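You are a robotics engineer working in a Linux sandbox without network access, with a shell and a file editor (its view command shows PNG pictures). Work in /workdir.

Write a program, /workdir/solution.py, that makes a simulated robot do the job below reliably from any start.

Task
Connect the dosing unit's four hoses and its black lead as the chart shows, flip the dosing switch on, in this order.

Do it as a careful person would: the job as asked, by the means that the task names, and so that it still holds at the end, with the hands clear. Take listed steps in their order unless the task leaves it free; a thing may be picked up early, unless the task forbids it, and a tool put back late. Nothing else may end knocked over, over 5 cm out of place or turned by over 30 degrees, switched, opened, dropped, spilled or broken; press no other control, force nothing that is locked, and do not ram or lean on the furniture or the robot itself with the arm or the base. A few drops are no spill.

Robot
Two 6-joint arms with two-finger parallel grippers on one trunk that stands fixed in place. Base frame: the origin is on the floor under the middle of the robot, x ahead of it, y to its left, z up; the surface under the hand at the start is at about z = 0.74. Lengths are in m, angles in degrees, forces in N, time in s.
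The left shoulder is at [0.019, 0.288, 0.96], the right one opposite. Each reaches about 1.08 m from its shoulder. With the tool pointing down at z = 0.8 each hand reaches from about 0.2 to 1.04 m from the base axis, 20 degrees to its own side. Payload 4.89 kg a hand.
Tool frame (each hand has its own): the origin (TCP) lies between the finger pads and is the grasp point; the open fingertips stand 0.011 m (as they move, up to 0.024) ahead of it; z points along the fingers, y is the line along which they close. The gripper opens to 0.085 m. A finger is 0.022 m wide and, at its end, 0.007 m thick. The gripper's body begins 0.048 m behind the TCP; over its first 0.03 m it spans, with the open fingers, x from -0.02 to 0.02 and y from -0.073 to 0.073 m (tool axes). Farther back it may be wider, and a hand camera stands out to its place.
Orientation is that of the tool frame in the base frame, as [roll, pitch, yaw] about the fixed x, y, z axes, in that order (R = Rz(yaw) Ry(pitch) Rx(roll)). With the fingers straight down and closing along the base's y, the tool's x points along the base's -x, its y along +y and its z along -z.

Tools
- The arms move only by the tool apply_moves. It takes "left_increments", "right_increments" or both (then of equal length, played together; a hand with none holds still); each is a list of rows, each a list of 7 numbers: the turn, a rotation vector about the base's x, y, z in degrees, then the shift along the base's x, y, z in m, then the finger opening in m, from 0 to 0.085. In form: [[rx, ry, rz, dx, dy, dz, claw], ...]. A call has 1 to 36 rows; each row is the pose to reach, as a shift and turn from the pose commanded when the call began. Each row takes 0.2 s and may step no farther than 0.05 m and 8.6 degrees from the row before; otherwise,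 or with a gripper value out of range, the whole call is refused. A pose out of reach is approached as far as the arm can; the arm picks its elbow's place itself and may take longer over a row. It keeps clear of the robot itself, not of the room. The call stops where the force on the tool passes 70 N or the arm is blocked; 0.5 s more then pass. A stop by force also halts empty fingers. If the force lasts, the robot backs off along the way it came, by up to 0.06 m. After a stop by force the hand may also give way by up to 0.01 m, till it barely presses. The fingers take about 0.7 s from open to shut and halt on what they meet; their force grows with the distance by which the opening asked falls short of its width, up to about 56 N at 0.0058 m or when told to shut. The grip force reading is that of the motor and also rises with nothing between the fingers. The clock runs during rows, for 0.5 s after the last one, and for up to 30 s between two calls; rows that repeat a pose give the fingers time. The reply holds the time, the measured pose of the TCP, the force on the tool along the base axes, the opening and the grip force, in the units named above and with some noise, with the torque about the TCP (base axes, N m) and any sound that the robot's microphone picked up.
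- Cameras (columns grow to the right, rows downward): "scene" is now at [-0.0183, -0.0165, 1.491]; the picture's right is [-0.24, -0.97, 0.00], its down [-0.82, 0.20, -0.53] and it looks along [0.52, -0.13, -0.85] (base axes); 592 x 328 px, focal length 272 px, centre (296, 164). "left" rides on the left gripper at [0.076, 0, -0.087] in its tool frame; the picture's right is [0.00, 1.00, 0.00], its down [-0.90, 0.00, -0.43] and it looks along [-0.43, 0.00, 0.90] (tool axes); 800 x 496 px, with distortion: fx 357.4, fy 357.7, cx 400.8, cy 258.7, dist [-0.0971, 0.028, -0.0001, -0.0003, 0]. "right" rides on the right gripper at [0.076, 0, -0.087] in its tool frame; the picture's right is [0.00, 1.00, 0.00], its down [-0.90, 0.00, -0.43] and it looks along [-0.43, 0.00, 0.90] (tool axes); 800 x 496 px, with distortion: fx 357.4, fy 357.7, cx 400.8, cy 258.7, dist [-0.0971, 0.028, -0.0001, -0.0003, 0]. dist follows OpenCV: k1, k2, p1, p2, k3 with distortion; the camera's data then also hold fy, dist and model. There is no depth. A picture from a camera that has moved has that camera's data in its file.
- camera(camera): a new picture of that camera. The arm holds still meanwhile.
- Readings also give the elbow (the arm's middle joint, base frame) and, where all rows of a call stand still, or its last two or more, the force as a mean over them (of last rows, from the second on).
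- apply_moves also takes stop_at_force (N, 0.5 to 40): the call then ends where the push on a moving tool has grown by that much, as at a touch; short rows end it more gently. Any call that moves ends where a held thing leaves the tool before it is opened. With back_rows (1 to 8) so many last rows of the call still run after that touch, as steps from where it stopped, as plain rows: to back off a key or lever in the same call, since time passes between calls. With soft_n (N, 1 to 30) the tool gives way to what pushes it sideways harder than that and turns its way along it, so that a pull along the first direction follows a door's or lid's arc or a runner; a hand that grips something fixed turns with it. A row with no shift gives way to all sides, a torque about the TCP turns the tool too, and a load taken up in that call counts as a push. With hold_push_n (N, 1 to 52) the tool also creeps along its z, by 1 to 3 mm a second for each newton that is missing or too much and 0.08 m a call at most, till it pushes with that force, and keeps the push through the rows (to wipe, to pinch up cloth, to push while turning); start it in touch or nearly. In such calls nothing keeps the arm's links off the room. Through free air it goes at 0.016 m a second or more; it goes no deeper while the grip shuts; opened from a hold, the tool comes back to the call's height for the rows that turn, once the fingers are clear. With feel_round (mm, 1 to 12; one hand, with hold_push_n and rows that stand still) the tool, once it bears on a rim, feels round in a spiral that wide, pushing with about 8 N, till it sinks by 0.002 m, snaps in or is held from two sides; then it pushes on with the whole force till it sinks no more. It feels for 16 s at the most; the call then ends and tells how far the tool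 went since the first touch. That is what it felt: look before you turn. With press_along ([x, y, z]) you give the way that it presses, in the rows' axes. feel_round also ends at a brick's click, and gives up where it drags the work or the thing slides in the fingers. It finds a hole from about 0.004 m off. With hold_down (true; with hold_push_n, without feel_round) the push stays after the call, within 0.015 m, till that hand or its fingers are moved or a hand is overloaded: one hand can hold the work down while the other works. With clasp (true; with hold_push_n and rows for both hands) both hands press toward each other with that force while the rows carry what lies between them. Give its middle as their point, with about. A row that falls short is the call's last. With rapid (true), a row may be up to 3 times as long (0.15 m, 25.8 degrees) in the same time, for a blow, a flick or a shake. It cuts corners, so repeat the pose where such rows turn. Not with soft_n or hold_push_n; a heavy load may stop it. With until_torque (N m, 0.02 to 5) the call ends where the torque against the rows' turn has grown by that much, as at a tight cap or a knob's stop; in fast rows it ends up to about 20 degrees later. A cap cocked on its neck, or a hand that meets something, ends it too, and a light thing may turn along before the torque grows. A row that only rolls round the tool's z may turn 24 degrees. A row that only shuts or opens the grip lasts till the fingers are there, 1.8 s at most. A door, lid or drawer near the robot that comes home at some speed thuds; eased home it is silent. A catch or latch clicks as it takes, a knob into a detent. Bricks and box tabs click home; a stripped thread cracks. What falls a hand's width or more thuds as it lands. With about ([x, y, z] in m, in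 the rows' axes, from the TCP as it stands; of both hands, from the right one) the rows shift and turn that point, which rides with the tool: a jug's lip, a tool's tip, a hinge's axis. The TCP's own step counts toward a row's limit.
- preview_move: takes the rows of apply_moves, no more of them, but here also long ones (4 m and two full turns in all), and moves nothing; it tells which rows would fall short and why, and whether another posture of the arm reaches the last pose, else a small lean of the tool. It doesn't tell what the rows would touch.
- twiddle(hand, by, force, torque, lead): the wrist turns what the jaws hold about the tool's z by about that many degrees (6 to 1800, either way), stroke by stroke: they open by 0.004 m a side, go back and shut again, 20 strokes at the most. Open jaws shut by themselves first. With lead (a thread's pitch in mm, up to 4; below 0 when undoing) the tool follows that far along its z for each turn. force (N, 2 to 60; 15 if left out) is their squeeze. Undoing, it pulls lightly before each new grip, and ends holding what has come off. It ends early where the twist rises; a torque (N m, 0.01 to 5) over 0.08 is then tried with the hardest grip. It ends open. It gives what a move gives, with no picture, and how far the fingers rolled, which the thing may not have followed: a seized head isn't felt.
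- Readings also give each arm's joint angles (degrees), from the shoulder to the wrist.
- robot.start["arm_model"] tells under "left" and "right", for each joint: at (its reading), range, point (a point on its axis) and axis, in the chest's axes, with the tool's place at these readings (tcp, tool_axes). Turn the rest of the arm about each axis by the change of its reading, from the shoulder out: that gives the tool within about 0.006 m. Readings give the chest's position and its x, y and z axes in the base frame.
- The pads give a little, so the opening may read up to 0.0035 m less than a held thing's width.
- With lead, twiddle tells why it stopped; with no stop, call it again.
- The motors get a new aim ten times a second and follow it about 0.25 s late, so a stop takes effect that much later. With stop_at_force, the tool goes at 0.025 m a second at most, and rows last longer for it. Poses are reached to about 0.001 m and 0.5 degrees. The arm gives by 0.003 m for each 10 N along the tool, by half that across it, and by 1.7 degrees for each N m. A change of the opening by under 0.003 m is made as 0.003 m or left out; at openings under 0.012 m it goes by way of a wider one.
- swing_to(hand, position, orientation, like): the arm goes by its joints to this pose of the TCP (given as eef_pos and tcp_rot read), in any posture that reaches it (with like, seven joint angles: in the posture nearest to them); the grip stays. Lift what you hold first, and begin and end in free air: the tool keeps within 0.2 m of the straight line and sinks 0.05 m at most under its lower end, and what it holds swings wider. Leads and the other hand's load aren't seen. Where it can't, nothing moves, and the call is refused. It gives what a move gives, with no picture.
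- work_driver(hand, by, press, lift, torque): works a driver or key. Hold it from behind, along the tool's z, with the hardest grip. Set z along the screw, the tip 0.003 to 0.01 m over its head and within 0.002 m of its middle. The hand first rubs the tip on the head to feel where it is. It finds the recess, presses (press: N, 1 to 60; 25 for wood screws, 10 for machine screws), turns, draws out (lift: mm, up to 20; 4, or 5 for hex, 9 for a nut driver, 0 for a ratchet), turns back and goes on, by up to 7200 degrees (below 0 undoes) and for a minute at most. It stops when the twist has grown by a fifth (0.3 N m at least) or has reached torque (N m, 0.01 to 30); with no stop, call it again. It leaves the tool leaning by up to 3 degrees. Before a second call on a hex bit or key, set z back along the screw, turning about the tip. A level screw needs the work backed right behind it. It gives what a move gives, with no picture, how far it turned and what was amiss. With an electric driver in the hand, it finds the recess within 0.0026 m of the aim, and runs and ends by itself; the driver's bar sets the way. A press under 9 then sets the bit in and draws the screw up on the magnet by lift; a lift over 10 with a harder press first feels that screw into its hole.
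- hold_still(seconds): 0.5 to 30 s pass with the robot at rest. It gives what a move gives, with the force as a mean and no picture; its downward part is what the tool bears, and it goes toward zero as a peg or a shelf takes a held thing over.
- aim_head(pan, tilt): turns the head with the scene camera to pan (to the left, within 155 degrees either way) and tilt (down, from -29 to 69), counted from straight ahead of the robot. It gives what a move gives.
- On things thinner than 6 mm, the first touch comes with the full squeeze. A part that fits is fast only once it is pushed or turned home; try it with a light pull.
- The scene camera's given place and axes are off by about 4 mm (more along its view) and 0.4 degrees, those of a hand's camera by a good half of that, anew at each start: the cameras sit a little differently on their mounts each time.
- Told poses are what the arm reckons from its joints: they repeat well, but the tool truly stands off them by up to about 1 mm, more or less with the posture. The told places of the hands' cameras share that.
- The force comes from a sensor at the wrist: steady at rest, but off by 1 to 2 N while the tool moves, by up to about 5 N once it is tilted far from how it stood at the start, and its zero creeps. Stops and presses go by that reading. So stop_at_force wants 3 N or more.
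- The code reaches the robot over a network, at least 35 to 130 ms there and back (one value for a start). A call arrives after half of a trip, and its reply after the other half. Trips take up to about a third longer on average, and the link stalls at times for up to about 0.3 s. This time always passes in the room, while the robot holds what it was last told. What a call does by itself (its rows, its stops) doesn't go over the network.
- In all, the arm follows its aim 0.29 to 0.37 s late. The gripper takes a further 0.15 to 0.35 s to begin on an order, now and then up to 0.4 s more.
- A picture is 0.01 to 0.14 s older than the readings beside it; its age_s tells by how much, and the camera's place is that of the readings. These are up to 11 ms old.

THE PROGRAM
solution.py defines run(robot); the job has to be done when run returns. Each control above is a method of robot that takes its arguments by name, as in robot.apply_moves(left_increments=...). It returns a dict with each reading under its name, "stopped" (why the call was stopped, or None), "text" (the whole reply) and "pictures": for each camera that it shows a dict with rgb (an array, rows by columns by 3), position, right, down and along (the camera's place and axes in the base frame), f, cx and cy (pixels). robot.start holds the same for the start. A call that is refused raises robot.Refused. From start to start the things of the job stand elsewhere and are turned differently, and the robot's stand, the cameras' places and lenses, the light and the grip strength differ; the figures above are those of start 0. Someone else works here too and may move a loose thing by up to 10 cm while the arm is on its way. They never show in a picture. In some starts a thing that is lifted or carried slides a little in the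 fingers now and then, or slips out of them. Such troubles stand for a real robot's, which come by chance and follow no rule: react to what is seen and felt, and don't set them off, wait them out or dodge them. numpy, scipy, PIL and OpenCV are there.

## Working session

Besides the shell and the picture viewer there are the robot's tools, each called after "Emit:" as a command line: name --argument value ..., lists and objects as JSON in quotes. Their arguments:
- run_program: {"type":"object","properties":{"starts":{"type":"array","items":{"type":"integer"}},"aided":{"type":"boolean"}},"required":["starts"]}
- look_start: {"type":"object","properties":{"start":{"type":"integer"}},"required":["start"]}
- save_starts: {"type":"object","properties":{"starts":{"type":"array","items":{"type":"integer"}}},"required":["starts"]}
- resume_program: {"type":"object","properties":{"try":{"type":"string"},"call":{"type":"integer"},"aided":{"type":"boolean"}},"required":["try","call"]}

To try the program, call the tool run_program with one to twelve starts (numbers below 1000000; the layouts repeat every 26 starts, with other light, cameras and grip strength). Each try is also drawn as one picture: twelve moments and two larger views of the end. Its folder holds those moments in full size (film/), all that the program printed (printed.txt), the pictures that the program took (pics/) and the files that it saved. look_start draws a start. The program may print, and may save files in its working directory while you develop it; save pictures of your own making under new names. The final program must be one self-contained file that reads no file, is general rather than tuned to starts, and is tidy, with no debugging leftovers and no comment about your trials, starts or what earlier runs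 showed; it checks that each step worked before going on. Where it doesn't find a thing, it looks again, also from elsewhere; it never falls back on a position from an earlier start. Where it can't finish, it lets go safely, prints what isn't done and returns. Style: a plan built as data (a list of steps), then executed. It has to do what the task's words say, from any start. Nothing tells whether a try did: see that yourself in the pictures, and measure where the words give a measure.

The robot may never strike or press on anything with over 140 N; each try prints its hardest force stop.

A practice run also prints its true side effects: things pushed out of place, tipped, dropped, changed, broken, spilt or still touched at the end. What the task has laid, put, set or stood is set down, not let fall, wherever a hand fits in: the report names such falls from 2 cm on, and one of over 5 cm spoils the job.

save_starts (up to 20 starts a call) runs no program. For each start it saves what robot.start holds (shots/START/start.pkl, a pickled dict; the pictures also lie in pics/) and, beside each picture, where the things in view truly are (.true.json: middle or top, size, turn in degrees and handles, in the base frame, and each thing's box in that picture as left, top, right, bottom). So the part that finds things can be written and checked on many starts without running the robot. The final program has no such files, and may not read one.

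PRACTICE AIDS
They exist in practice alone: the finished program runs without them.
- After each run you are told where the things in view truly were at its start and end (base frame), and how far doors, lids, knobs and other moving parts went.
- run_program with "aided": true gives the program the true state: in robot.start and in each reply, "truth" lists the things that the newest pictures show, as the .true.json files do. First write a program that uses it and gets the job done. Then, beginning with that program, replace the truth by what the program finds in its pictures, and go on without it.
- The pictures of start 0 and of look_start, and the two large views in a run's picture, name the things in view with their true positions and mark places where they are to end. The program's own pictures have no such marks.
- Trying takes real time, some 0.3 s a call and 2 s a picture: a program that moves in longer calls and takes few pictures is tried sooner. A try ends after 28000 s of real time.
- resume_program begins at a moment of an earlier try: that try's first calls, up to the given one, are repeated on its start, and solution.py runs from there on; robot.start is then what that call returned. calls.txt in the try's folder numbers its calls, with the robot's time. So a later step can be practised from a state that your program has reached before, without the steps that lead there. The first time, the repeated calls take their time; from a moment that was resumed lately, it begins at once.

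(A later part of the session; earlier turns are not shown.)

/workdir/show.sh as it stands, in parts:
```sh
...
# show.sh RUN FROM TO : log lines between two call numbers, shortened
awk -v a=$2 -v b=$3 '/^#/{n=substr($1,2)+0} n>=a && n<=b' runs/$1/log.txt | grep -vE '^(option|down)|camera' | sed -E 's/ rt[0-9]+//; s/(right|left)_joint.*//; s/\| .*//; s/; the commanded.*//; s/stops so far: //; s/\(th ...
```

```bash
cd /workdir && cat src/b_vision.py; ls runs | tail -12; ls runs/027*
```

```text
# ---------------------------------------------------------------- pictures

class View:
    """A hand camera's picture, with the means to look up points of the room in it."""

    FINGER_ROW = 0.1           # below this slope from the camera's axis the fingers hide the room

    def __init__(self, picture, shift=0.0):
        self.eye = np.array(picture['position'], float) + shift
        self.axes = np.array([picture[name] for name in ('right', 'down', 'along')], float)
        self.focal = np.array([picture['f'], picture.get('fy', picture['f'])], float)
        self.centre = np.array([picture['cx'], picture['cy']], float)
        self.dist = np.array(picture.get('dist', np.zeros(5)), float)
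        rgb = cv2.GaussianBlur(np.asarray(picture['rgb'], np.float32), (0, 0), 0.6)
        pixels = rgb.reshape(-1, 3)[::7]
        grey = np.ptp(pixels, axis=1) < 0.35 * pixels.max(axis=1)
        cast = np.median(pixels[grey], axis=0) + 1 if grey.any() else np.ones(3)
        r, g, b = np.moveaxis(rgb * (cast.mean() / cast).astype(np.float32), 2, 0)
        dark = -np.log(np.maximum(np.maximum(r, g), b) + 8)
        self.layers = {
            'red': np.clip((r - np.maximum(g, b)) / (r + 20), 0, 1),
            'blue': np.clip((b - np.maximum(r, 0.6 * g)) / (b + 20), 0, 1),
            'black': 1.5 * dark - 0.75 * cv2.GaussianBlur(dark, (0, 0), 5),
            'white': 0.7 * np.log(np.minimum(np.minimum(r, g), b) + 20),
        }

    def slopes(self, points):
        local = (points - self.eye) @ self.axes.T
        return local[..., :2] / np.maximum(local[..., 2:], 1e-3)

    def project(self, points):
        slopes = np.clip(self.slopes(points), -3, 3)
        x, y = slopes[..., 0], slopes[..., 1]
        k1, k2, p1, p2, k3 = self.dist
        r2 = x * x + y * y
        radial = 1 + r2 * (k1 + r2 * (k2 + r2 * k3))
        bent = np.stack([x * radial + 2 * p1 * x * y + p2 * (r2 + 2 * x * x),
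                         y * radial + 2 * p2 * x * y + p1 * (r2 + 2 * y * y)], axis=-1)
        return bent * self.focal + self.centre

    def sees(self, points):
        pixel = self.project(points)
        size = np.array(self.layers['red'].shape[::-1])
        inside = ((pixel > 2) & (pixel < size - 3)).all(axis=-1)
        return inside & (self.slopes(points)[..., 1] < self.FINGER_ROW)

    def sample(self, layer, points):
        """The values of a layer at a two-dimensional array of points."""
        return cv2.remap(self.layers[layer], self.project(points).astype(np.float32), None,
                         cv2.INTER_LINEAR, borderMode=cv2.BORDER_REPLICATE)

    def margin(self, point, stage):
        """How far to either side of an edge to look, from a coarse stage (0) to the finest (1)."""
        finest = max(1.4 * np.linalg.norm(point - self.eye) / self.focal[0], 0.0011)
        return 0.003 + stage * (finest - 0.003)


def disc(diameter):
    return cv2.getStructuringElement(cv2.MORPH_ELLIPSE, (diameter, diameter))


def maximise(score, spreads, rounds, count=240):
    """Search round zero for the offsets that score(offsets, stage) likes best, coarse to fine."""
    random = np.random.default_rng(0)
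    best, spread = np.zeros(len(spreads)), np.array(spreads, float)
    for stage in np.linspace(0, 1, rounds):
        trials = best + spread * random.standard_normal((count, len(best)))
        trials[0] = best
        elite = trials[np.argsort(-score(trials, stage))[:count // 12]]
        best, spread = elite.mean(axis=0), 0.35 * spread + 0.8 * elite.std(axis=0)
    return best, float(score(best[None], 1.0)[0])


def camera_shift(sightings):
    """How far a camera sits off its told place (tool axes), from where its open fingers show."""
    tip, half, gap, thick = 0.011, 0.0105, WIDE_OPEN / 2, 0.007
    edges = []
    for way in (-1, 1):
        edges += [(half, way * (gap + y), tip - 0.0003, 0.8, 0, 0.6) for y in (0.002, 0.0035, 0.005)]
        edges += [(x, way * gap, tip, 0, -0.9 * way, 0.45) for x in np.linspace(-0.007, 0.007, 4)]
        edges += [(-half, way * gap, z, -0.6, -0.8 * way, 0) for z in np.linspace(-0.022, 0.007, 5)]
        edges += [(half, way * (gap + thick), z, 0.3, 0.95 * way, 0) for z in (0.005, 0.007, 0.009)]
    points, outward = np.split(np.array(edges), 2, axis=1)

    def score(offsets, stage):
        margin = (0.003 - 0.0025 * stage) * outward
        steps = [view.sample('black', pose.to_base(points - offsets[:, None] - margin))
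                 - view.sample('black', pose.to_base(points - offsets[:, None] + margin))
                 for view, pose in sightings]
        return np.tanh(np.array(steps) / 1.5).mean(axis=(0, 2))

    shift, clarity = maximise(score, [0.002, 0.002, 0.003], 8)
    return shift if clarity > 0.25 and np.linalg.norm(shift) < 0.012 else np.zeros(3)


# ---------------------------------------------------------------- sockets and switch

def socket_score(view, colour, centres, margin):
    """How well a disc with a dark hole, facing the robot, shows at each of these centres."""
    angles = np.radians(np.arange(0, 360, 15))
    ring = np.outer(np.cos(angles), Y) + np.outer(np.sin(angles), Z)

    def circle(layer, radius):
        return view.sample(layer, centres[:, None] + radius * ring)

    rim = circle(colour, DISC_RADIUS - margin) - circle(colour, DISC_RADIUS + margin)
    if colour == 'black':
        return np.tanh(rim / 0.35).mean(axis=1)
    hole = circle(colour, 0.0085) - circle(colour, 0.003)
    return 0.8 * np.tanh(rim / 0.5).mean(axis=1) + 0.2 * np.tanh(hole / 0.4).mean(axis=1)


def fit_socket(view, colour, guess, reach):
    """The socket's mouth within reach of the guess, and how clearly it shows."""
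    steps = np.arange(-reach, reach + 1e-6, 0.002)
    grid = guess + (steps[:, None, None] * X + steps[None, :, None] * Y).reshape(-1, 3)
    start = grid[np.argmax(socket_score(view, colour, grid, 0.003))]

    def score(offsets, stage):
        return socket_score(view, colour, start + offsets @ [X, Y], view.margin(start, stage))

    offset, clarity = maximise(score, [0.002, 0.0015], 5, 120)
    return start + offset @ [X, Y], clarity


def find_row(views):
    """The point of the boxes' fronts under the switch, from the pattern of coloured sockets."""
    step = 0.003
    xs, ys = np.arange(0.3, 0.9, step), np.arange(-0.8, 0.7, step)
    grid = np.stack(np.broadcast_arrays(xs[:, None], ys[None], SOCKET_HEIGHT), axis=-1)
    clarity = {}
    for colour in ('red', 'blue'):
        clarity[colour] = np.zeros(grid.shape[:2], np.float32)
        for view in views:
            near = cv2.dilate(view.sample(colour, grid), disc(7)) > 0.3
            rows, columns = np.nonzero(near & view.sees(grid))
            for part in np.array_split(np.arange(len(rows)), len(rows) // 8000 + 1):
                if len(part):
                    cells = rows[part], columns[part]
                    found = socket_score(view, colour, grid[cells], 0.003)
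                    clarity[colour][cells] = np.maximum(clarity[colour][cells], found)
        clarity[colour] = cv2.dilate(clarity[colour], disc(3))
    fixed = [socket for name, socket in SOCKETS.items() if name not in PACKS and socket[0] != 'black']
    pattern = np.mean([np.roll(clarity[colour], -round(left / step), axis=1)
                       for colour, left in fixed], axis=0)
    pattern = cv2.GaussianBlur(pattern, (0, 0), 0.8)
    cell = np.unravel_index(np.argmax(pattern), pattern.shape)
    return grid[cell] if pattern[cell] > 0.3 else None


def fit_switch(view, guess):
    """The rotary switch near the guess: its pivot, the yaw of its stripe, and how clearly it shows."""
    rim = heading(np.r_[-135:-44:15, 45:136:15])
    stripe = np.linspace(0.008, 0.02, 6)[:, None] * X + (SWITCH_TOP - SWITCH_BASE) * Z
    dark = np.concatenate([0.0148 * rim, stripe + 0.0037 * Y, stripe - 0.0037 * Y])
    light = np.concatenate([0.0182 * rim, stripe, stripe])
    steps = np.arange(-0.008, 0.0081, 0.001)
    dx, dy, yaws = (values.ravel() for values in np.meshgrid(steps, steps, np.arange(-12, 103, 3)))
    pivots = at_height(guess, SWITCH_BASE) + np.outer(dx, X) + np.outer(dy, Y)
    axes = Rotation.from_euler('z', -yaws[:, None], degrees=True).as_matrix()
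    step = view.sample('white', pivots[:, None] + light @ axes) - view.sample('white', pivots[:, None] + dark @ axes)
    scores = np.tanh(step / 0.7).mean(axis=1)
    best = scores > scores.max() - 0.02
    return pivots[best].mean(axis=0), yaws[best].mean(), scores.max()


# ---------------------------------------------------------------- couplings and plugs

def edge_model(colour):
    """The edges of a coupling or plug, as groups of points: (layer, sign of the step, halo, points).

    A point is: place along the axis, radius when seen from behind, radius when seen from ahead,
    angle round the axis from the line of sight, and the way across the edge (sideways, lengthways).
    A sign of 0 stands for an edge that may be lighter or darker than what lies beside it.
    The halo is a strip outside the edge that is passed over, since the thing's shadow lies there.
    """
    def side(first, last, count, radius, ways=(-1, 1)):
        return [(s, radius, radius, 90 * way, way, 0)
                for s in np.linspace(first, last, count) for way in ways]

    def rim(s, behind, ahead, angles, way):
        return [(s, behind, ahead, angle, 0, way) for angle in angles]

    body, collar, nose, pin = BODY_RADIUS - 0.0002, 0.00525, 0.00475, 0.00275
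    tube, halo = TUBE_RADIUS[colour], 0.003 * (colour == 'black')
    groups = [(colour, 1, halo, side(-0.011, 0.011, 7, body, [way])) for way in (-1, 1)]
    if colour == 'black':
        groups += [(colour, 1, halo, side(-0.0225, -0.019, 2, collar) + side(-0.040, -0.029, 3, tube)
                    + rim(BODY_END, body, -body, (-60, -45, 45, 60), 1)),
                   (colour, 1, 0, rim(BODY_END + 0.001, body, pin, (-8, 0, 8), 1)),
                   (colour, 0, 0, side(0.022, 0.041, 5, pin) + rim(TIP[colour], pin, -pin, (0,), 1))]
    else:
        groups += [(colour, 1, 0, side(-0.036, -0.029, 3, tube) + rim(-COLLAR_END, tube, collar, (-15, 15), 1)),
                   (colour, 1, 0, rim(BODY_END, body, nose, (-20, 0, 20), 1)),
                   (colour, 1, 0, rim(-BODY_END, collar, body, (-25, 0, 25), -1)),
                   ('white', 0, 0, side(-0.022, -0.018, 2, collar) + side(0.0195, 0.0245, 2, nose)
                    + rim(-BODY_END, collar, body, (-15, 15), 1) + rim(BODY_END, body, nose, (-10, 10), 1))]
    return [(*group, np.array(points).T) for *group, points in groups]


EDGES = {colour: edge_model(colour) for colour in TIP}


@dataclass(eq=False)
class End:
    """A coupling or plug: the middle of its body, the way its nose points, how clearly it shows."""
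    colour: str
    centre: np.ndarray
    axis: np.ndarray
    clarity: float = 0.0

    def overlaps(self, other):
        return np.linalg.norm(self.centre - other.centre) < 0.015


def end_score(view, edges, centres, axes, margin):
    """How well these edges of a coupling or plug show at each of these poses."""
    sight = unit(view.eye - centres)
    across = unit(np.cross(axes, sight))
    facing = np.cross(across, axes)
    slant = np.sum(axes * sight, axis=1, keepdims=True)
    stretch = 1 / np.maximum(np.sqrt(1 - slant ** 2), 0.4)
    merits = []
    for layer, sign, halo, (s, behind, ahead, angle, sideways, lengthways) in edges:
        radius = np.where(slant < 0, behind, ahead)
        middle = (centres[:, None] + s[:, None] * axes[:, None]
                  + (radius * np.sin(np.radians(angle)))[..., None] * across[:, None]
                  + (radius * np.cos(np.radians(angle)))[..., None] * facing[:, None])
        out = sideways[:, None] * across[:, None] + lengthways[:, None] * (stretch * axes)[:, None]
        step = view.sample(layer, middle - margin * out) - view.sample(layer, middle + (margin + halo) * out)
        merits.append(np.tanh((step if sign else np.abs(step)) / 0.35).mean(axis=1))
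    return 0.6 * np.mean(merits, axis=0) + 0.4 * np.min(merits, axis=0)


def fit_end(view, guess, shift, turn, lift=0.0, nod=0.0):
    """Refine an end's pose; the arguments tell how far off the guess may be (m and degrees)."""
    left = unit(np.cross(Z, guess.axis))
    up = np.cross(guess.axis, left)
    level = np.cross(left, Z)

    def poses(offsets):
        return (guess.centre + offsets[:, :3] @ [level, left, Z],
                unit(guess.axis + np.radians(offsets[:, 3:]) @ [left, up]))

    def score(offsets, stage):
        return end_score(view, EDGES[guess.colour], *poses(offsets), view.margin(guess.centre, stage))

    offset, clarity = maximise(score, [shift, shift, lift, turn, nod], 8)
    centres, axes = poses(offset[None])
    return End(guess.colour, centres[0], axes[0], clarity)


def search_ends(view, colour, near, yaws, reach):
    """The end that fits best on the table within reach of a point, at one of these yaws.

    If it fits almost as well the other way round, that is given too.
    """
    steps = np.arange(-reach, reach + 1e-6, 0.003)
    dx, dy, yaw = (values.ravel() for values in np.meshgrid(steps, steps, yaws))
    centres = at_height(near, LYING) + np.outer(dx, X) + np.outer(dy, Y)
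    scores = end_score(view, EDGES[colour], centres, heading(yaw), 0.003)
    best = np.argmax(scores)
    if scores[best] < 0.35:
        return [End(colour, centres[best], heading(yaw[best]))]
    reverse = np.where(heading(yaw) @ heading(yaw[best]) < 0, scores, -1)
    cells = [best, np.argmax(reverse)] if reverse.max() > scores[best] - 0.3 else [best]
    ends = [fit_end(view, End(colour, centres[k], heading(yaw[k])), 0.002, 6) for k in cells]
    return [end for end in ends if end.clarity > max(other.clarity for other in ends) - 0.15]


def find_end(view, guess):
    """The end on the table that was last seen as the guess, now from close by."""
    end, = search_ends(view, guess.colour, guess.centre, yaw_of(guess.axis) + np.arange(-24, 25, 6), 0.015)
    log('find_end', guess.colour, end.centre, end.centre - guess.centre, round(yaw_of(end.axis)), '%.2f' % end.clarity)
    if end.clarity < CLEAR_END[end.colour]:
        raise Trouble(f'an end of a {end.colour} hose is no longer where it lay')
    return end


def held_pitch(view, colour, pose):
    """How far a held end has turned up or down in the fingers (degrees), from where its rims show."""
    rims = [('black', 1, -0.012, 0.0083, (-40, -20, 0, 20, 40))]
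    if colour == 'black':
        rims += [('white', -1, BODY_END, 0.0078, (-60, -45, -30, -8, 0, 8, 30, 45, 60))]
    else:
        rims += [(colour, 1, -0.021, 0.0035, (-30, 0, 30)), (colour, 1, BODY_END, 0.0078, (-10, 0, 10)),
                 ('white', 1, -0.012, 0.0047, (-50, -25, 0, 25, 50))]
    edges = [(layer, 1, 0, np.array([(s, radius, radius, angle, 0, way) for angle in angles]).T)
             for layer, way, s, radius, angles in rims]
    pitches, slides = (values.reshape(-1, 1) for values in
                       np.meshgrid(np.arange(-25, 36), np.arange(-0.008, 0.0081, 0.0005)))
    axes = pose.turn.apply(Rotation.from_euler('y', pitches, degrees=True).apply(NOSE))
    scores = end_score(view, edges, pose.to_base(SEAT) + slides * axes, axes, 0.0008)
    return pitches[scores > scores.max() - 0.03].mean()


def plugged_clarity(view, colour, mouth):
    """How clearly the body and the tube of an end show sticking out of this socket."""
    steps = np.arange(-0.005, 0.0051, 0.001)
    centres = mouth - BODY_END * X + (steps[:, None, None] * X + steps[None, :, None] * Y).reshape(-1, 3)
    return end_score(view, EDGES[colour][:3], centres, np.tile(X, (len(centres), 1)), 0.002).max()


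def fit_tube(view, colour, point, axis):
    """The middle and the direction of a tube that passes near the point, and how clearly it shows."""
    side = np.cross(Z, axis)
    along = np.linspace(-0.015, 0.015, 9)[:, None]

    def score(offsets, stage):
        middles = point + along * axis + (offsets[:, :1] + offsets[:, 1:] * along.T)[..., None] * side
        inner = view.sample(colour, middles)
        return np.min([np.tanh((inner - view.sample(colour, middles + way * 0.006 * side)) / 0.35).mean(axis=1)
                       for way in (-1, 1)], axis=0) - 20 * np.abs(offsets[:, 0])

    (shift, slope), clarity = maximise(score, [0.003, 0.1], 5)
    return point + shift * side, unit(axis + slope * side), clarity


# ---------------------------------------------------------------- the table top

@dataclass(eq=False)
class Hose:
    """A loose hose or lead: the course of its tube from right to left, and its ends if they show."""
    colour: str
    path: np.ndarray
    ends: dict

    @classmethod
    def along(cls, path, first, last=None):
        if path[0, 1] > path[-1, 1]:
            return cls(first.colour, path[::-1], {'right': last, 'left': first})
        return cls(first.colour, path, {'right': first, 'left': last})

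    @property
    def outline(self):
        """Discs (x, y, radius) that together cover it as seen from above."""
        discs = [(*point[:2], TUBE_RADIUS[self.colour]) for point in self.path]
        for end in filter(None, self.ends.values()):
            discs += [(*(end.centre + s * end.axis)[:2], BODY_RADIUS if abs(s) < BODY_END else 0.005)
                      for s in np.arange(-COLLAR_END, TIP[self.colour], 0.004)]
        return np.array(discs)


class TableMap:
    """The top of the table as the given views show it, and the hoses that lie on it."""

    STEP = 0.0015

    def __init__(self, views, row, free):
        """free(points) tells where on the table a loose hose can lie."""
        self.views = views
        self.origin = np.array([row[0] - TABLE_DEPTH - 0.04, row[1] - 0.34, TABLE + 0.003])
        rows, columns = np.mgrid[:round(0.52 / self.STEP), :round((1.33 - self.origin[1]) / self.STEP)]
        self.grid = self.origin + self.STEP * (rows[..., None] * X + columns[..., None] * Y)
        distances = np.array([np.where(view.sees(self.grid),
                                       np.linalg.norm(self.grid - view.eye, axis=-1), np.inf)
                              for view in views])
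        self.source = distances.argmin(axis=0)
        self.valid = np.isfinite(distances.min(axis=0)) & free(self.grid)
        self.tubes, self.bodies = {}, {}
        for colour in TIP:
            layers = [view.sample(colour, self.grid) for view in views]
            self.tubes[colour] = self.merge(
                [np.tanh(cv2.morphologyEx(layer, cv2.MORPH_TOPHAT, disc(11)) / 0.35) for layer in layers])
            self.bodies[colour] = self.merge(
                [cv2.erode(cv2.morphologyEx(layer, cv2.MORPH_TOPHAT, disc(23)), disc(7)) for layer in layers])
        coloured = cv2.dilate(np.maximum(self.tubes['red'], self.tubes['blue']), disc(5))
        self.tubes['black'] *= 1 - 0.7 * coloured
        self.bodies['black'] *= np.maximum(self.bodies['red'], self.bodies['blue']) < 0.1

    def merge(self, maps):
        return np.where(self.valid, np.choose(self.source, maps), 0).astype(np.float32)

    def lookup(self, values, points):
        cells = np.rint((points - self.origin)[..., :2] / self.STEP).astype(int)
        cells = np.clip(cells, 0, np.array(values.shape) - 1)
        return values[cells[..., 0], cells[..., 1]]

    def ends(self, colour):
        """All ends of this colour that show, the clearest first."""
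        thick = cv2.GaussianBlur(self.bodies[colour], (0, 0), 1.5)
        peaks = np.argwhere((thick == cv2.dilate(thick, disc(13))) & (thick > 0.15))
        peaks = sorted(map(tuple, peaks), key=lambda cell: -thick[cell])[:30]
        found = [end for cell in peaks for view in self.views if view.sees(self.grid[cell])
                 for end in search_ends(view, colour, self.grid[cell], np.arange(0, 360, 12), 0.012)]
        ends = []
        for end in sorted(found, key=lambda end: -end.clarity):
            if end.clarity > CLEAR_END[colour] and not any(
                    end.overlaps(other) and end.axis @ other.axis > -0.7 for other in ends):
                ends.append(end)
        return ends

    def follow(self, end, others):
        """Follow the tube from an end. Gives its likeliest course and those to the other ends."""
        pace, turns = 0.006, np.arange(-21, 22, 7.0)
        paths = at_height(end.centre - COLLAR_END * end.axis, self.origin[2])[None, None]
        yaws, scores = np.array([yaw_of(-end.axis)]), np.zeros(1)
        likeliest, joins = (0.0, paths[0]), {}
        for count in range(1, round(1.12 * HOSE_LENGTH / pace)):
            parent, turn = (values.ravel() for values in np.meshgrid(np.arange(len(yaws)), turns))
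            yaws = yaws[parent] + turn
            ahead = pace * heading(yaws)
            tips = paths[parent, -1] + ahead
            seen = np.mean([self.lookup(self.tubes[end.colour], tips - part * ahead)
                            for part in (0, 0.5)], axis=0)
            scores = scores[parent] + seen - 0.35 - 0.35 * (turn / turns[-1]) ** 2
            order = np.argsort(-scores)
            states = np.column_stack([tips[order, :2] / 0.002, yaws[order] / 10]).round()
            keep = order[np.sort(np.unique(states, axis=0, return_index=True)[1])[:300]]
            paths = np.concatenate([paths[parent[keep]], tips[keep, None]], axis=1)
            yaws, scores = yaws[keep], scores[keep]
            if count * pace <= HOSE_LENGTH and scores[0] > likeliest[0]:
                likeliest = scores[0], paths[0]
            for other in others if count * pace > 0.88 * HOSE_LENGTH else ():
                gap = (paths[:, -1] - (other.centre - COLLAR_END * other.axis))[:, :2]
                meets = np.flatnonzero((np.linalg.norm(gap, axis=1) < 0.007)
                                       & (heading(yaws) @ other.axis > 0.75))
                if len(meets):
                    merit = scores[meets[0]] / count - 3 * abs(count * pace - HOSE_LENGTH)
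                    if merit > joins.get(other, (0.0,))[0]:
                        joins[other] = merit, paths[meets[0]]
        return likeliest[1], joins

    def hoses(self, counts, ignore):
        """The loose hoses, so many of each colour at most; ignore(end) leaves ends out."""
        ends = {colour: self.ends(colour) for colour in TIP}
        ends['black'] = [plug for plug in ends['black'] if all(
            np.linalg.norm(plug.centre - end.centre - part * end.axis) > 0.0135
            for end in ends['red'] + ends['blue'] for part in (-0.03, -0.015, 0, 0.015))][:8]
        return [hose for colour, count in counts.items() if count for hose in self.join(
            [end for end in ends[colour] if not ignore(end)])[:count]]

    def join(self, ends):
        """Pair ends of one colour up by their tubes; the surest hoses come first."""
        traces = {end: self.follow(end, [other for other in ends if other is not end]) for end in ends}
        options = [(1 + merit * end.clarity * other.clarity, path, end, other)
                   for end in ends for other, (merit, path) in traces[end][1].items()]
        options += [(end.clarity * min(len(path) / 40, 1), path, end) for end, (path, _) in traces.items()
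                    if end.clarity > CLEAR_END[end.colour] + 0.22 and len(path) > 8]
        hoses, taken = [], []
        for _, path, *pair in sorted(options, key=lambda option: -option[0]):
            if not any(end.overlaps(other) for end in pair for other in taken):
                taken += pair
                hoses.append(Hose.along(path, *pair))
        return hoses

    def lies_under(self, hose, other):
        """Whether the other hose, of another colour, shows on top where the two cross."""
        if hose.colour == other.colour:
            return False
        fine = np.concatenate([hose.path[:-1] + part * np.diff(hose.path, axis=0) for part in (0, 0.33, 0.67)])
        gaps = np.linalg.norm(fine[:, None, :2] - other.outline[:, :2], axis=-1).min(axis=1)
        crossings = fine[gaps < 0.0033]
        if not len(crossings):
            return False
        own, others = (0.5 if colour == 'black' else self.lookup(self.tubes[colour], crossings).mean()
                       for colour in (hose.colour, other.colour))
        return own < others

    def strays(self, hoses):
        """Discs on all that is red or blue and belongs to none of these hoses."""
        coloured = cv2.erode(np.maximum(self.tubes['red'], self.tubes['blue']), disc(3))[::2, ::2]
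        points = self.grid[::2, ::2][coloured > 0.6][:, :2]
        for discs in (hose.outline for hose in hoses):
            gaps = np.linalg.norm(points[:, None] - discs[:, :2], axis=-1) - discs[:, 2]
            points = points[gaps.min(axis=1) > 0.005]
        return np.column_stack([points, np.full(len(points), 0.002)])
026_start57
026_start59
026_start60
026_start63
027_start39
027_start54
027_start55
027_start56
027_start58
027_start61
027_start62
027_start63
runs/027_start39:
calls.txt
film
film.png
log.txt
map01.png
map02.png
map03.png
map04.png
map05.png
map06.png
map07.png
map08.png
map09.png
map10.png
map11.png
map12.png
map13.png
map14.png
map15.png
map16.png
map17.png
map18.png
map19.png
map20.png
map21.png
map22.png
pics
printed.txt
solution.py

runs/027_start54:
calls.txt
film
film.png
log.txt
map01.png
map02.png
map03.png
map04.png
map05.png
map06.png
map07.png
map08.png
map09.png
map10.png
map11.png
map12.png
map13.png
map14.png
map15.png
map16.png
map17.png
map18.png
map19.png
map20.png
map21.png
map22.png
map23.png
map24.png
map25.png
map26.png
map27.png
map28.png
map29.png
map30.png
map31.png
map32.png
map33.png
map34.png
map35.png
map36.png
map37.png
map38.png
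map39.png
map40.png
map41.png
map42.png
pics
printed.txt
solution.py

runs/027_start55:
calls.txt
film
film.png
log.txt
map01.png
map02.png
map03.png
map04.png
map05.png
map06.png
map07.png
map08.png
map09.png
map10.png
map11.png
map12.png
map13.png
map14.png
map15.png
map16.png
map17.png
map18.png
map19.png
map20.png
map21.png
map22.png
map23.png
map24.png
map25.png
map26.png
map27.png
map28.png
map29.png
map30.png
map31.png
pics
printed.txt
solution.py

runs/027_start56:
calls.txt
film
film.png
log.txt
map01.png
map02.png
map03.png
map04.png
map05.png
map06.png
map07.png
map08.png
map09.png
map10.png
map11.png
map12.png
map13.png
map14.png
map15.png
map16.png
map17.png
map18.png
map19.png
map20.png
map21.png
map22.png
map23.png
map24.png
map25.png
map26.png
map27.png
map28.png
map29.png
map30.png
map31.png
map32.png
map33.png
map34.png
map35.png
map36.png
map37.png
map38.png
map39.png
map40.png
map41.png
map42.png
map43.png
map44.png
pics
printed.txt
solution.py

runs/027_start58:
calls.txt
film
film.png
log.txt
map01.png
map02.png
map03.png
map04.png
map05.png
map06.png
map07.png
map08.png
map09.png
map10.png
map11.png
map12.png
map13.png
map14.png
map15.png
map16.png
map17.png
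pics
printed.txt
solution.py

runs/027_start61:
calls.txt
film
film.png
log.txt
map01.png
map02.png
map03.png
map04.png
map05.png
map06.png
map07.png
map08.png
map09.png
map10.png
map11.png
map12.png
map13.png
map14.png
map15.png
map16.png
map17.png
map18.png
map19.png
map20.png
map21.png
map22.png
map23.png
map24.png
map25.png
map26.png
map27.png
pics
printed.txt
solution.py

runs/027_start62:
calls.txt
film
film.png
log.txt
map01.png
map02.png
map03.png
map04.png
map05.png
map06.png
map07.png
map08.png
map09.png
map10.png
map11.png
map12.png
map13.png
map14.png
map15.png
map16.png
map17.png
map18.png
pics
printed.txt
solution.py

runs/027_start63:
calls.txt
film
film.png
log.txt
map01.png
map02.png
map03.png
map04.png
map05.png
map06.png
map07.png
map08.png
map09.png
map10.png
map11.png
map12.png
map13.png
map14.png
map15.png
map16.png
map17.png
map18.png
map19.png
map20.png
map21.png
map22.png
map23.png
map24.png
map25.png
map26.png
map27.png
map28.png
map29.png
map30.png
map31.png
map32.png
pics
printed.txt
solution.py
```

```bash
cd /workdir && grep -nE '^(FAULT|TROUBLE|CONNECTED|DONE)' runs/027_start54/log.txt | cut -c1-200; grep -nE '^(FAULT|TROUBLE|CONNECTED|DONE)' runs/027_start56/log.txt | cut -c1-200
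```

```text
197:FAULT 1 left detergent OUT
202:TROUBLE injected 151.4] | right_elbow: [0.191, -0.2241, 1.3141] | left joints allow a turn about the tool's z of: [240.0, -110.0] | right joints allow a turn about the tool's z of: [20.0, -320.0] 
229:TROUBLE the left hand did not get where it was sent : 0.1 | right_joint angles: [-35.8, -22.4, 0.0, 124.3, 102.0, 90.0, -35.7] | right_elbow: [-0.067, -0.32, 1.353] | left joints allow a turn abou
292:CONNECTED injector WASH
362:FAULT 0 left rinse aid OUT
375:TROUBLE the left hand has lost its end of the hose .1 | right_joint angles: [28.9, 12.8, 0.0, 144.0, 143.4, 109.2, 126.3] | right_elbow: [0.1387, -0.3679, 1.3739] | right joints allow a turn about
537:CONNECTED injector RINSE
559:TROUBLE no blue hose is to be seen within reach  | right_elbow: [-0.0669, -0.3211, 1.354] | left joints allow a turn about the tool's z of: [120.0, -230.0] | right joints allow a turn about the to
581:TROUBLE no blue hose is to be seen within reach right_elbow: [-0.066, -0.32, 1.354] | left joints allow a turn about the tool's z of: [210.0, -130.0] | right joints allow a turn about the tool's z
603:TROUBLE no blue hose is to be seen within reach  | right_elbow: [-0.0661, -0.3209, 1.354] | left joints allow a turn about the tool's z of: [110.0, -230.0] | right joints allow a turn about the to
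625:TROUBLE no blue hose is to be seen within reach .5] | right_elbow: [-0.0669, -0.3209, 1.353] | left joints allow a turn about the tool's z of: [210.0, -130.0] | right joints allow a turn about the
647:TROUBLE no blue hose is to be seen within reach ] | right_elbow: [-0.067, -0.3212, 1.353] | left joints allow a turn about the tool's z of: [120.0, -230.0] | right joints allow a turn about the to
669:TROUBLE no blue hose is to be seen within reach t_elbow: [-0.0669, -0.3191, 1.3529] | left joints allow a turn about the tool's z of: [210.0, -130.0] | right joints allow a turn about the tool's z
691:TROUBLE no blue hose is to be seen within reach 7] | right_elbow: [-0.0671, -0.32, 1.353] | left joints allow a turn about the tool's z of: [120.0, -230.0] | right joints allow a turn about the to
713:TROUBLE no blue hose is to be seen within reach t_elbow: [-0.0669, -0.3199, 1.3531] | left joints allow a turn about the tool's z of: [210.0, -130.0] | right joints allow a turn about the tool's z
50:TROUBLE an end of a black hose is no longer where it lay 1 | right_joint angles: [-35.8, -22.3, 0.0, 124.3, 102.0, 90.0, -36.2] | right_elbow: [-0.0671, -0.3199, 1.3529] | left joints allow a turn 
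69:TROUBLE something is in the way of the left fingers .0, -40.0] | chest position: [-0.0001, 0.0, 0.96] | chest axes: [[1.0, 0.0, 0.0], [0.0, 1.0, 0.0], [0.0, 0.0, 1.0]] | head pan, tilt: [2.6, 57.4]
90:TROUBLE the left fingers have not got what they were to take 1 | right_joint angles: [-35.9, -22.3, 0.0, 124.1, 101.7, 90.0, -36.3] | right_elbow: [-0.0658, -0.3201, 1.3531] | left joints allow a t
131:TROUBLE something is in the way of the left fingers .0, -60.0] | chest position: [-0.0001, 0.0, 0.96] | chest axes: [[1.0, 0.0, 0.0], [0.0, 1.0, 0.0], [0.0, 0.0, 1.0]] | head pan, tilt: [2.6, 57.4
149:TROUBLE something is in the way of the left fingers .0, -50.0] | chest position: [-0.0001, 0.0, 0.96] | chest axes: [[1.0, 0.0, 0.0], [0.0, 1.0, 0.0], [0.0, 0.0, 1.0]] | head pan, tilt: [2.6, 57.4
167:TROUBLE something is in the way of the left fingers .0, -50.0] | chest position: [-0.0001, 0.0, 0.96] | chest axes: [[1.0, 0.0, 0.0], [0.0, 1.0, 0.0], [0.0, 0.0, 1.0]] | head pan, tilt: [2.6, 57.4
308:FAULT 0 left detergent OUT
321:TROUBLE the left hand has lost its end of the hose 0.0 | right_joint angles: [22.9, 10.8, 0.0, 148.9, 148.5, 110.2, 120.1] | right_elbow: [0.1302, -0.3831, 1.3779] | right joints allow a turn abou
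387:CONNECTED injector WASH
472:CONNECTED injector RINSE
540:TROUBLE an end has turned in the right fingers ] | right_elbow: [0.1911, -0.2278, 1.3158] | left joints allow a turn about the tool's z of: [240.0, -100.0] | right joints allow a turn about the to
573:TROUBLE an end has turned in the left fingers ] | right_elbow: [0.1871, -0.2441, 1.3261] | left joints allow a turn about the tool's z of: [240.0, -100.0] | right joints allow a turn about the too
603:FAULT 2 right rinse aid IN
616:TROUBLE the right hand has lost its end of the hose ght_joint angles: [-35.8, -22.1, 0.0, 124.2, 101.9, 89.9, -35.9] | right_elbow: [-0.0662, -0.3208, 1.3541] | left joints allow a turn about the 
683:TROUBLE the left hand did not get where it was sent .0 | right_joint angles: [22.8, 10.8, 0.0, 148.9, 148.6, 110.2, 120.0] | right_elbow: [0.131, -0.382, 1.377] | right joints allow a turn about t
802:CONNECTED rinse aid IN
867:FAULT 1 left detergent pack OUT
872:TROUBLE injected 50.1] | right_elbow: [0.188, -0.24, 1.323] | left joints allow a turn about the tool's z of: [240.0, -100.0] | right joints allow a turn about the tool's z of: [20.0, -320.0] | ch
939:CONNECTED detergent IN
1006:FAULT 0 left unit PROBE
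1019:TROUBLE the left hand has lost its end of the hose 0.4 | right_joint angles: [27.7, 12.1, 0.0, 145.1, 144.2, 109.3, 124.6] | right_elbow: [0.1351, -0.372, 1.376] | right joints allow a turn about
1039:TROUBLE the left hand did not get where it was sent 24.1, 101.8, 90.0, -35.8] | right_elbow: [-0.066, -0.321, 1.354] | left joints allow a turn about the tool's z of: [250.0, -90.0] | chest posit
1058:TROUBLE an end of a black hose is no longer where it lay  102.3, 90.0, -35.8] | right_elbow: [-0.0661, -0.3201, 1.353] | left joints allow a turn about the tool's z of: [200.0, -140.0] | chest po
1085:TROUBLE an end of a black hose is no longer where it lay 7, 90.1, -35.6] | right_elbow: [-0.065, -0.322, 1.354] | left joints allow a turn about the tool's z of: [230.0, -120.0] | chest position:
1115:TROUBLE something is in the way of the left fingers e tool's z of: [260.0, -80.0] | chest position: [-0.0001, -0.0, 0.96] | chest axes: [[1.0, 0.0, 0.0], [0.0, 1.0, 0.0], [0.0, 0.0, 1.0]] | head 
1121:TROUBLE the right hand did not get where it was sent 0, 0.0002, 0.0], [-0.0002, 1.0, -0.0002], [0.0, 0.0002, 1.0]] | head pan, tilt: [2.6, 57.4] | heard: thud | stops so far: 2, the hardest at 10
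1134:TROUBLE an end of a black hose is no longer where it lay 102.1, 89.9, -35.8] | right_elbow: [-0.067, -0.3201, 1.3531] | left joints allow a turn about the tool's z of: [190.0, -150.0] | chest pos
1160:TROUBLE an end of a black hose is no longer where it lay 01.9, 89.7, -36.0] | right_elbow: [-0.066, -0.32, 1.353] | left joints allow a turn about the tool's z of: [180.0, -160.0] | chest positio
```

```bash
cd /workdir && sed -n 196,232p runs/027_start54/log.txt | grep -vE '^(option|down)|camera' | sed -E 's/ rt[0-9]+//; s/(right|left)_joint.*//; s/\| .*//; s/, /,/g' | cut -c1-260; echo ......; sed -n 360,420p runs/027_start54/log.txt | grep -vE '^(option|down)|camera' | sed -E 's/ rt[0-9]+//; s/(right|left)_joint.*//; s/\| .*//; s/, /,/g' | cut -c1-260
```

```text
#139 t319.4 r [0.4759,-0.2075,0.8037] [172.4,23.4,176.8] F[-1.9,0.7,-2.8] w0.0169
FAULT 1 left detergent OUT
#140 t324.1 l [0.4132,0.0478,0.8034] [179.9,23.2,179.9] F[0.4,0.1,0.6] w0.0169 r [0.4362,-0.2073,0.8047] [172.3,23.6,176.7] F[-1.9,0.8,0.3] w0.0169 heard: pop
#141 t329.7 l [0.4158,0.4509,0.8276] [179.8,22.8,-100.1] F[-0.2,-0.3,-0.2] w0.0169 r [0.2901,0.0483,0.8274] [179.9,22.7,85.0] F[0.7,-1.4,1.1] w0.0169
#142 t333.2 l [0.4161,0.4515,0.7688] [179.8,22.8,-100.1] F[0.6,-0.8,0.1] w0.0169 r [0.2898,0.049,0.7685] [179.9,22.7,85.1] F[1.4,-0.8,1.6] w0.0169 stopped in row 14 (right hand): the force on the tool changed by as much as was asked; the commanded pose now 
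#143 t334.5 l [0.4161,0.4515,0.7689] [179.8,22.8,-100.1] F[0.5,-0.9,0.4] w0.0304 r [0.2897,0.049,0.7685] [179.9,22.7,85.1] F[0.7,-0.9,1.3] w0.0304
TROUBLE injected 151.4] 
#144 t339.5 l [0.5107,0.8989,1.049] [180.0,-12.1,-179.9] F[-0.3,0.0,0.4] w0.0304 r [0.3997,-0.5001,1.0293] [179.9,0.3,-180.0] F[0.0,0.4,0.8] w0.0304
#146 t343.5 l [0.4433,0.3841,1.0308] [180.0,-12.0,-179.9] F[0.7,0.9,0.8] w0.0304 r [0.4004,-0.5002,1.0301] [180.0,-0.2,-180.0] F[0.2,-0.2,0.3] w0.0304
#148 t347.2 l [0.4308,-0.0662,1.0298] [-179.9,-12.0,179.7] F[-0.2,0.7,-0.1] w0.0304 r [0.4005,-0.4996,1.0308] [180.0,-0.2,-180.0] F[-0.2,-0.7,0.4] w0.0304
map 9 [('red',[([0.546,0.639],-94),([0.571,1.099],90)]),('red',[([0.287,0.031],-100),([0.421,0.468],72)]),('blue',[([0.445,0.675],-92),([0.453,1.14],90)]),('blue',[([0.494,0.675],-92),([0.511,1.14],90)]),('black',[([0.325,0.686],-95),([0.333,1.14],90)])]
#150 t356.6 l [0.4119,0.4582,0.9686] [179.9,22.8,-135.0] F[0.6,-0.5,0.1] w0.0304
#151 t361.5 l [0.4169,0.4546,0.8279] [179.9,23.3,-108.1] F[-0.4,-0.8,-0.5] w0.0304 r [0.2883,0.0445,0.8269] [179.9,23.3,79.7] F[0.4,-1.2,1.5] w0.0304
find_end red [0.2885 0.0287 0.7485] [ 0.0019 -0.0019  0.    ] -99 0.78
find_end red [0.4181 0.4679 0.7485] [-0.0029 -0.0001  0.    ] 72 0.85
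#154 t362.9 l [0.4135,0.454,0.7893] [-179.9,22.8,-108.0] F[-1.1,-1.1,0.5] w0.0304 r [0.2908,0.0427,0.7894] [-179.9,22.9,80.7] F[0.3,-0.7,1.6] w0.0304
#155 t364.8 l [0.4137,0.4546,0.767] [179.9,23.2,-108.1] F[0.1,-1.2,1.0] w0.0304 r [0.2909,0.0425,0.7676] [-179.9,22.9,80.7] F[0.2,-1.1,1.5] w0.0304
#156 t366.2 l [0.4137,0.4546,0.7671] [179.9,23.2,-108.1] F[0.4,-1.3,1.0] w0.0169 r [0.2909,0.0425,0.7676] [-179.9,22.9,80.7] F[0.7,-1.1,1.5] w0.0169
#157 t368.2 l [0.3979,0.3957,0.8833] [-179.9,23.1,-113.2] F[-0.1,-0.3,-0.2] w0.0169 r [0.3325,-0.0004,0.8834] [-179.7,23.0,99.0] F[-0.2,-0.7,1.3] w0.0 heard: thud stopped in row 7 (right hand): the held thing left the tool; the commanded pose is now the measur
#158 t373.1 l [0.3626,0.3954,0.8828] [-179.8,23.1,-113.3] F[0.7,-0.8,-0.4] w0.0169 r [0.2921,-0.0004,0.8831] [-179.8,23.0,98.9] F[0.6,-1.3,1.2] w0.0
#159 t374.5 r [0.2922,-0.0004,0.8831] [-179.8,23.0,98.9] F[0.4,-0.9,1.2] w0.0299
#160 t376.3 r [0.2894,0.0229,0.9385] [-179.8,23.0,98.9] F[0.3,-1.0,0.9] w0.0299
#161 t380.4 r [0.3996,-0.5001,1.0302] [-179.9,0.1,179.9] F[0.1,0.2,0.2] w0.0299
#162 t382.4 l [0.4158,0.4417,0.8281] [-179.9,22.9,-100.0] F[-0.4,-1.3,0.0] w0.0169
#163 t385.9 l [0.4163,0.4412,0.7675] [-179.9,22.8,-100.1] F[0.4,-0.9,0.9] w0.0169
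#164 t387.1 l [0.4163,0.4411,0.7675] [-179.9,22.8,-100.1] F[0.4,-0.9,1.1] w0.0304
TROUBLE the left hand did not get where it was sent : 0.1 
#165 t391.7 l [0.5097,0.8348,1.0491] [179.8,-11.7,-179.8] F[-0.3,-0.2,0.7] w0.0304 r [0.3996,-0.5001,1.0301] [-179.9,0.1,179.9] F[-0.5,-0.4,-0.1] w0.0299
#167 t395.6 l [0.4444,0.3195,1.0305] [-179.9,-12.0,-179.9] F[0.2,1.5,1.1] w0.0304 r [0.4003,-0.5001,1.0302] [-179.9,0.0,-179.6] F[0.4,0.2,-0.1] w0.0299
......
#266 t550.8 r [0.4753,-0.2621,0.8024] [172.5,23.4,177.0] F[-5.3,1.0,-3.4] w0.0164
#267 t551.6 r [0.4754,-0.2622,0.8025] [172.5,23.2,177.1] F[-2.8,0.7,-2.5] w0.0164
FAULT 0 left rinse aid OUT
#268 t552.7 l [0.4529,-0.0588,0.803] [-179.7,23.0,-179.9] F[0.4,-0.3,-0.1] w0.0299
#269 t554.1 l [0.453,-0.0589,0.803] [-179.7,23.0,-179.9] F[0.2,-0.2,-0.2] w0.0
#270 t555.2 l [0.4576,-0.0597,0.8043] [179.7,23.0,179.8] F[-0.3,0.3,0.3] w0.0
#271 t556.2 l [0.4575,-0.0596,0.8043] [179.7,23.0,179.8] F[-0.4,0.2,0.2] w0.0
push left blue -5.0:-0 [] z 0.9
#272 t561.0 l [0.4175,-0.0593,0.8036] [179.7,23.0,179.8] F[0.7,0.1,-0.4] w0.0 r [0.4355,-0.2631,0.8033] [172.5,23.4,177.0] F[-2.1,0.1,0.1] w0.0164 heard: pop
#273 t562.5 l [0.4175,-0.0593,0.8037] [179.7,23.0,179.8] F[0.7,0.2,-0.5] w0.0299
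#274 t564.1 l [0.393,-0.0597,0.859] [179.7,23.0,179.8] F[0.2,-0.3,-0.5] w0.0299
#275 t568.8 l [0.4006,0.5004,1.0302] [-179.9,-0.1,-179.9] F[0.2,-0.2,0.9] w0.0299
#276 t573.0 r [0.2903,-0.2301,0.8279] [179.8,23.2,84.8] F[0.4,-1.2,0.9] w0.0164
#277 t576.5 r [0.2902,-0.2305,0.7686] [179.8,23.3,84.8] F[0.2,-1.1,2.1] w0.0164 stopped in row 14 (right hand): the force on the tool changed by as much as was asked; the commanded pose now 
#278 t577.8 r [0.2902,-0.2306,0.7686] [179.8,23.3,84.8] F[0.0,-1.0,1.8] w0.0299
TROUBLE the left hand has lost its end of the hose .1 
#279 t582.8 l [0.5102,0.8692,1.0499] [-179.8,-12.0,-179.9] F[0.6,0.0,0.4] w0.0299 r [0.4,-0.4999,1.0298] [179.8,0.1,179.8] F[-0.5,-0.1,0.3] w0.0299 heard: thud,thud,thud
#281 t586.7 l [0.444,0.3542,1.0301] [179.9,-11.9,-179.8] F[-0.2,1.4,0.0] w0.0299 r [0.4,-0.4998,1.0298] [179.9,0.1,-179.7] F[0.5,0.1,-0.1] w0.0299
#283 t590.5 l [0.4304,-0.0957,1.0302] [-180.0,-11.9,179.6] F[0.2,0.9,0.9] w0.0299 r [0.4,-0.5003,1.0308] [-179.8,-0.1,-179.9] F[0.2,0.0,-0.2] w0.0299
map 13 [('red',[([0.547,0.639],-93),([0.571,1.099],90)]),('blue',[([0.495,0.675],-92),([0.511,1.139],90)]),('black',[([0.325,0.687],-93),([0.333,1.14],90)])]
#285 t597.6 l [0.5007,-0.0435,1.0499] [-179.9,-12.3,-180.0] F[-0.6,0.5,1.1] w0.0299 r [0.4,-0.4997,1.0298] [-179.7,-0.1,-179.9] F[0.0,0.0,0.5] w0.0299
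#287 t601.3 l [0.514,0.4058,1.0501] [179.9,-11.9,-179.9] F[0.7,0.5,0.7] w0.0299 r [0.3999,-0.4997,1.0298] [179.6,-0.1,179.6] F[-0.5,0.4,0.3] w0.0299
#289 t605.2 l [0.5797,0.9204,1.0698] [179.8,-11.9,-179.9] F[0.3,1.1,1.2] w0.0299 r [0.4001,-0.5004,1.0302] [-179.9,0.0,-179.9] F[-0.7,0.2,0.1] w0.0299
map 14 [('red',[([0.548,0.636],-93),([0.571,1.099],90)]),('blue',[([0.495,0.676],-92),([0.511,1.14],90)]),('black',[([0.325,0.687],-93),([0.333,1.14],90)])]
#291 t615.1 l [0.4804,0.8307,1.09] [-179.7,-12.1,-180.0] F[0.4,0.9,1.2] w0.0299 r [0.4001,-0.5002,1.0302] [-179.9,0.0,-179.9] F[-0.7,-0.1,0.2] w0.0299
#293 t619.0 l [0.4142,0.3152,1.0702] [179.7,-12.1,180.0] F[0.1,0.6,0.4] w0.0299 r [0.4,-0.5004,1.0302] [-179.9,0.0,-180.0] F[-0.2,0.2,-0.1] w0.0299
#295 t622.7 l [0.4003,-0.1345,1.0695] [180.0,-12.0,179.9] F[1.1,0.5,1.0] w0.0299 r [0.4002,-0.4993,1.0292] [-179.9,0.0,-179.9] F[-0.2,-0.4,0.4] w0.0299
map 15 [('red',[([0.546,0.638],-93),([0.571,1.099],90)]),('blue',[([0.495,0.676],-92),([0.511,1.14],90)]),('black',[([0.325,0.687],-93),([0.333,1.14],90)])]
#297 t639.3 l [0.4947,0.6765,0.8245] [-179.8,0.1,-92.2] F[0.9,0.4,1.2] w0.0299
pinch blue behind 0.000 tilt 0 cost 0.00 [0.495  0.6763 0.7485]
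find_end blue [0.4918 0.6778 0.7485] [-0.0032  0.0014  0.    ] -93 0.86
#299 t640.6 l [0.4925,0.6782,0.7864] [179.8,0.0,-92.8] F[0.4,-0.6,1.2] w0.0247
#300 t642.5 l [0.4909,0.6767,0.7651] [-179.8,0.1,-92.8] F[0.4,0.6,0.9] w0.0247
#301 t644.1 l [0.491,0.6767,0.7652] [-179.8,0.1,-92.8] F[0.3,0.3,1.0] w0.0169
#302 t651.4 l [0.289,0.0249,0.7775] [179.7,-0.1,-94.8] F[0.8,0.0,0.7] w0.0169
#303 t652.8 l [0.2891,0.0247,0.7655] [179.7,-0.1,-94.8] F[0.5,0.3,0.8] w0.0169
#304 t654.0 l [0.289,0.0247,0.7654] [-179.8,0.0,-94.8] F[0.2,-0.2,1.1] w0.0299
#305 t658.7 l [0.4304,-0.0531,1.03] [179.9,-12.1,-179.8] F[-0.3,0.8,0.9] w0.0299 r [0.4001,-0.4997,1.03] [-179.9,0.0,-179.9] F[-0.2,0.3,0.1] w0.0299
#307 t662.4 l [0.4443,0.3975,1.03] [179.7,-12.1,179.8] F[0.3,0.5,0.0] w0.0299 r [0.4,-0.5,1.0299] [180.0,0.0,179.6] F[0.1,0.7,0.2] w0.0299
#309 t666.3 l [0.5097,0.9126,1.0498] [180.0,-11.6,179.8] F[0.0,0.1,1.0] w0.0299 r [0.3999,-0.5002,1.0299] [179.9,0.0,-179.9] F[-0.3,0.5,-0.1] w0.0299
map 16 [('red',[([0.546,0.639],-93),([0.571,1.099],90)]),('blue',[([0.288,0.031],-99),([0.433,0.465],67)]),('black',[([0.326,0.68],-91),([0.333,1.14],90)])]
#311 t673.9 l [0.5805,0.881,1.0703] [-179.9,-12.1,-179.7] F[0.3,0.3,1.4] w0.0299 r [0.4,-0.5002,1.0301] [179.9,0.0,-180.0] F[-0.4,0.1,0.5] w0.0299
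#313 t677.8 l [0.5138,0.3675,1.0503] [179.8,-12.1,179.8] F[0.4,0.4,0.9] w0.0299 r [0.3998,-0.5001,1.0302] [179.9,0.0,-179.9] F[-0.4,0.3,0.4] w0.0299
#315 t681.5 l [0.4999,-0.0832,1.0502] [-179.9,-12.1,-179.9] F[0.9,0.2,0.9] w0.0299 r [0.4,-0.5001,1.0302] [179.9,0.0,-180.0] F[-0.3,0.0,0.3] w0.0299
```

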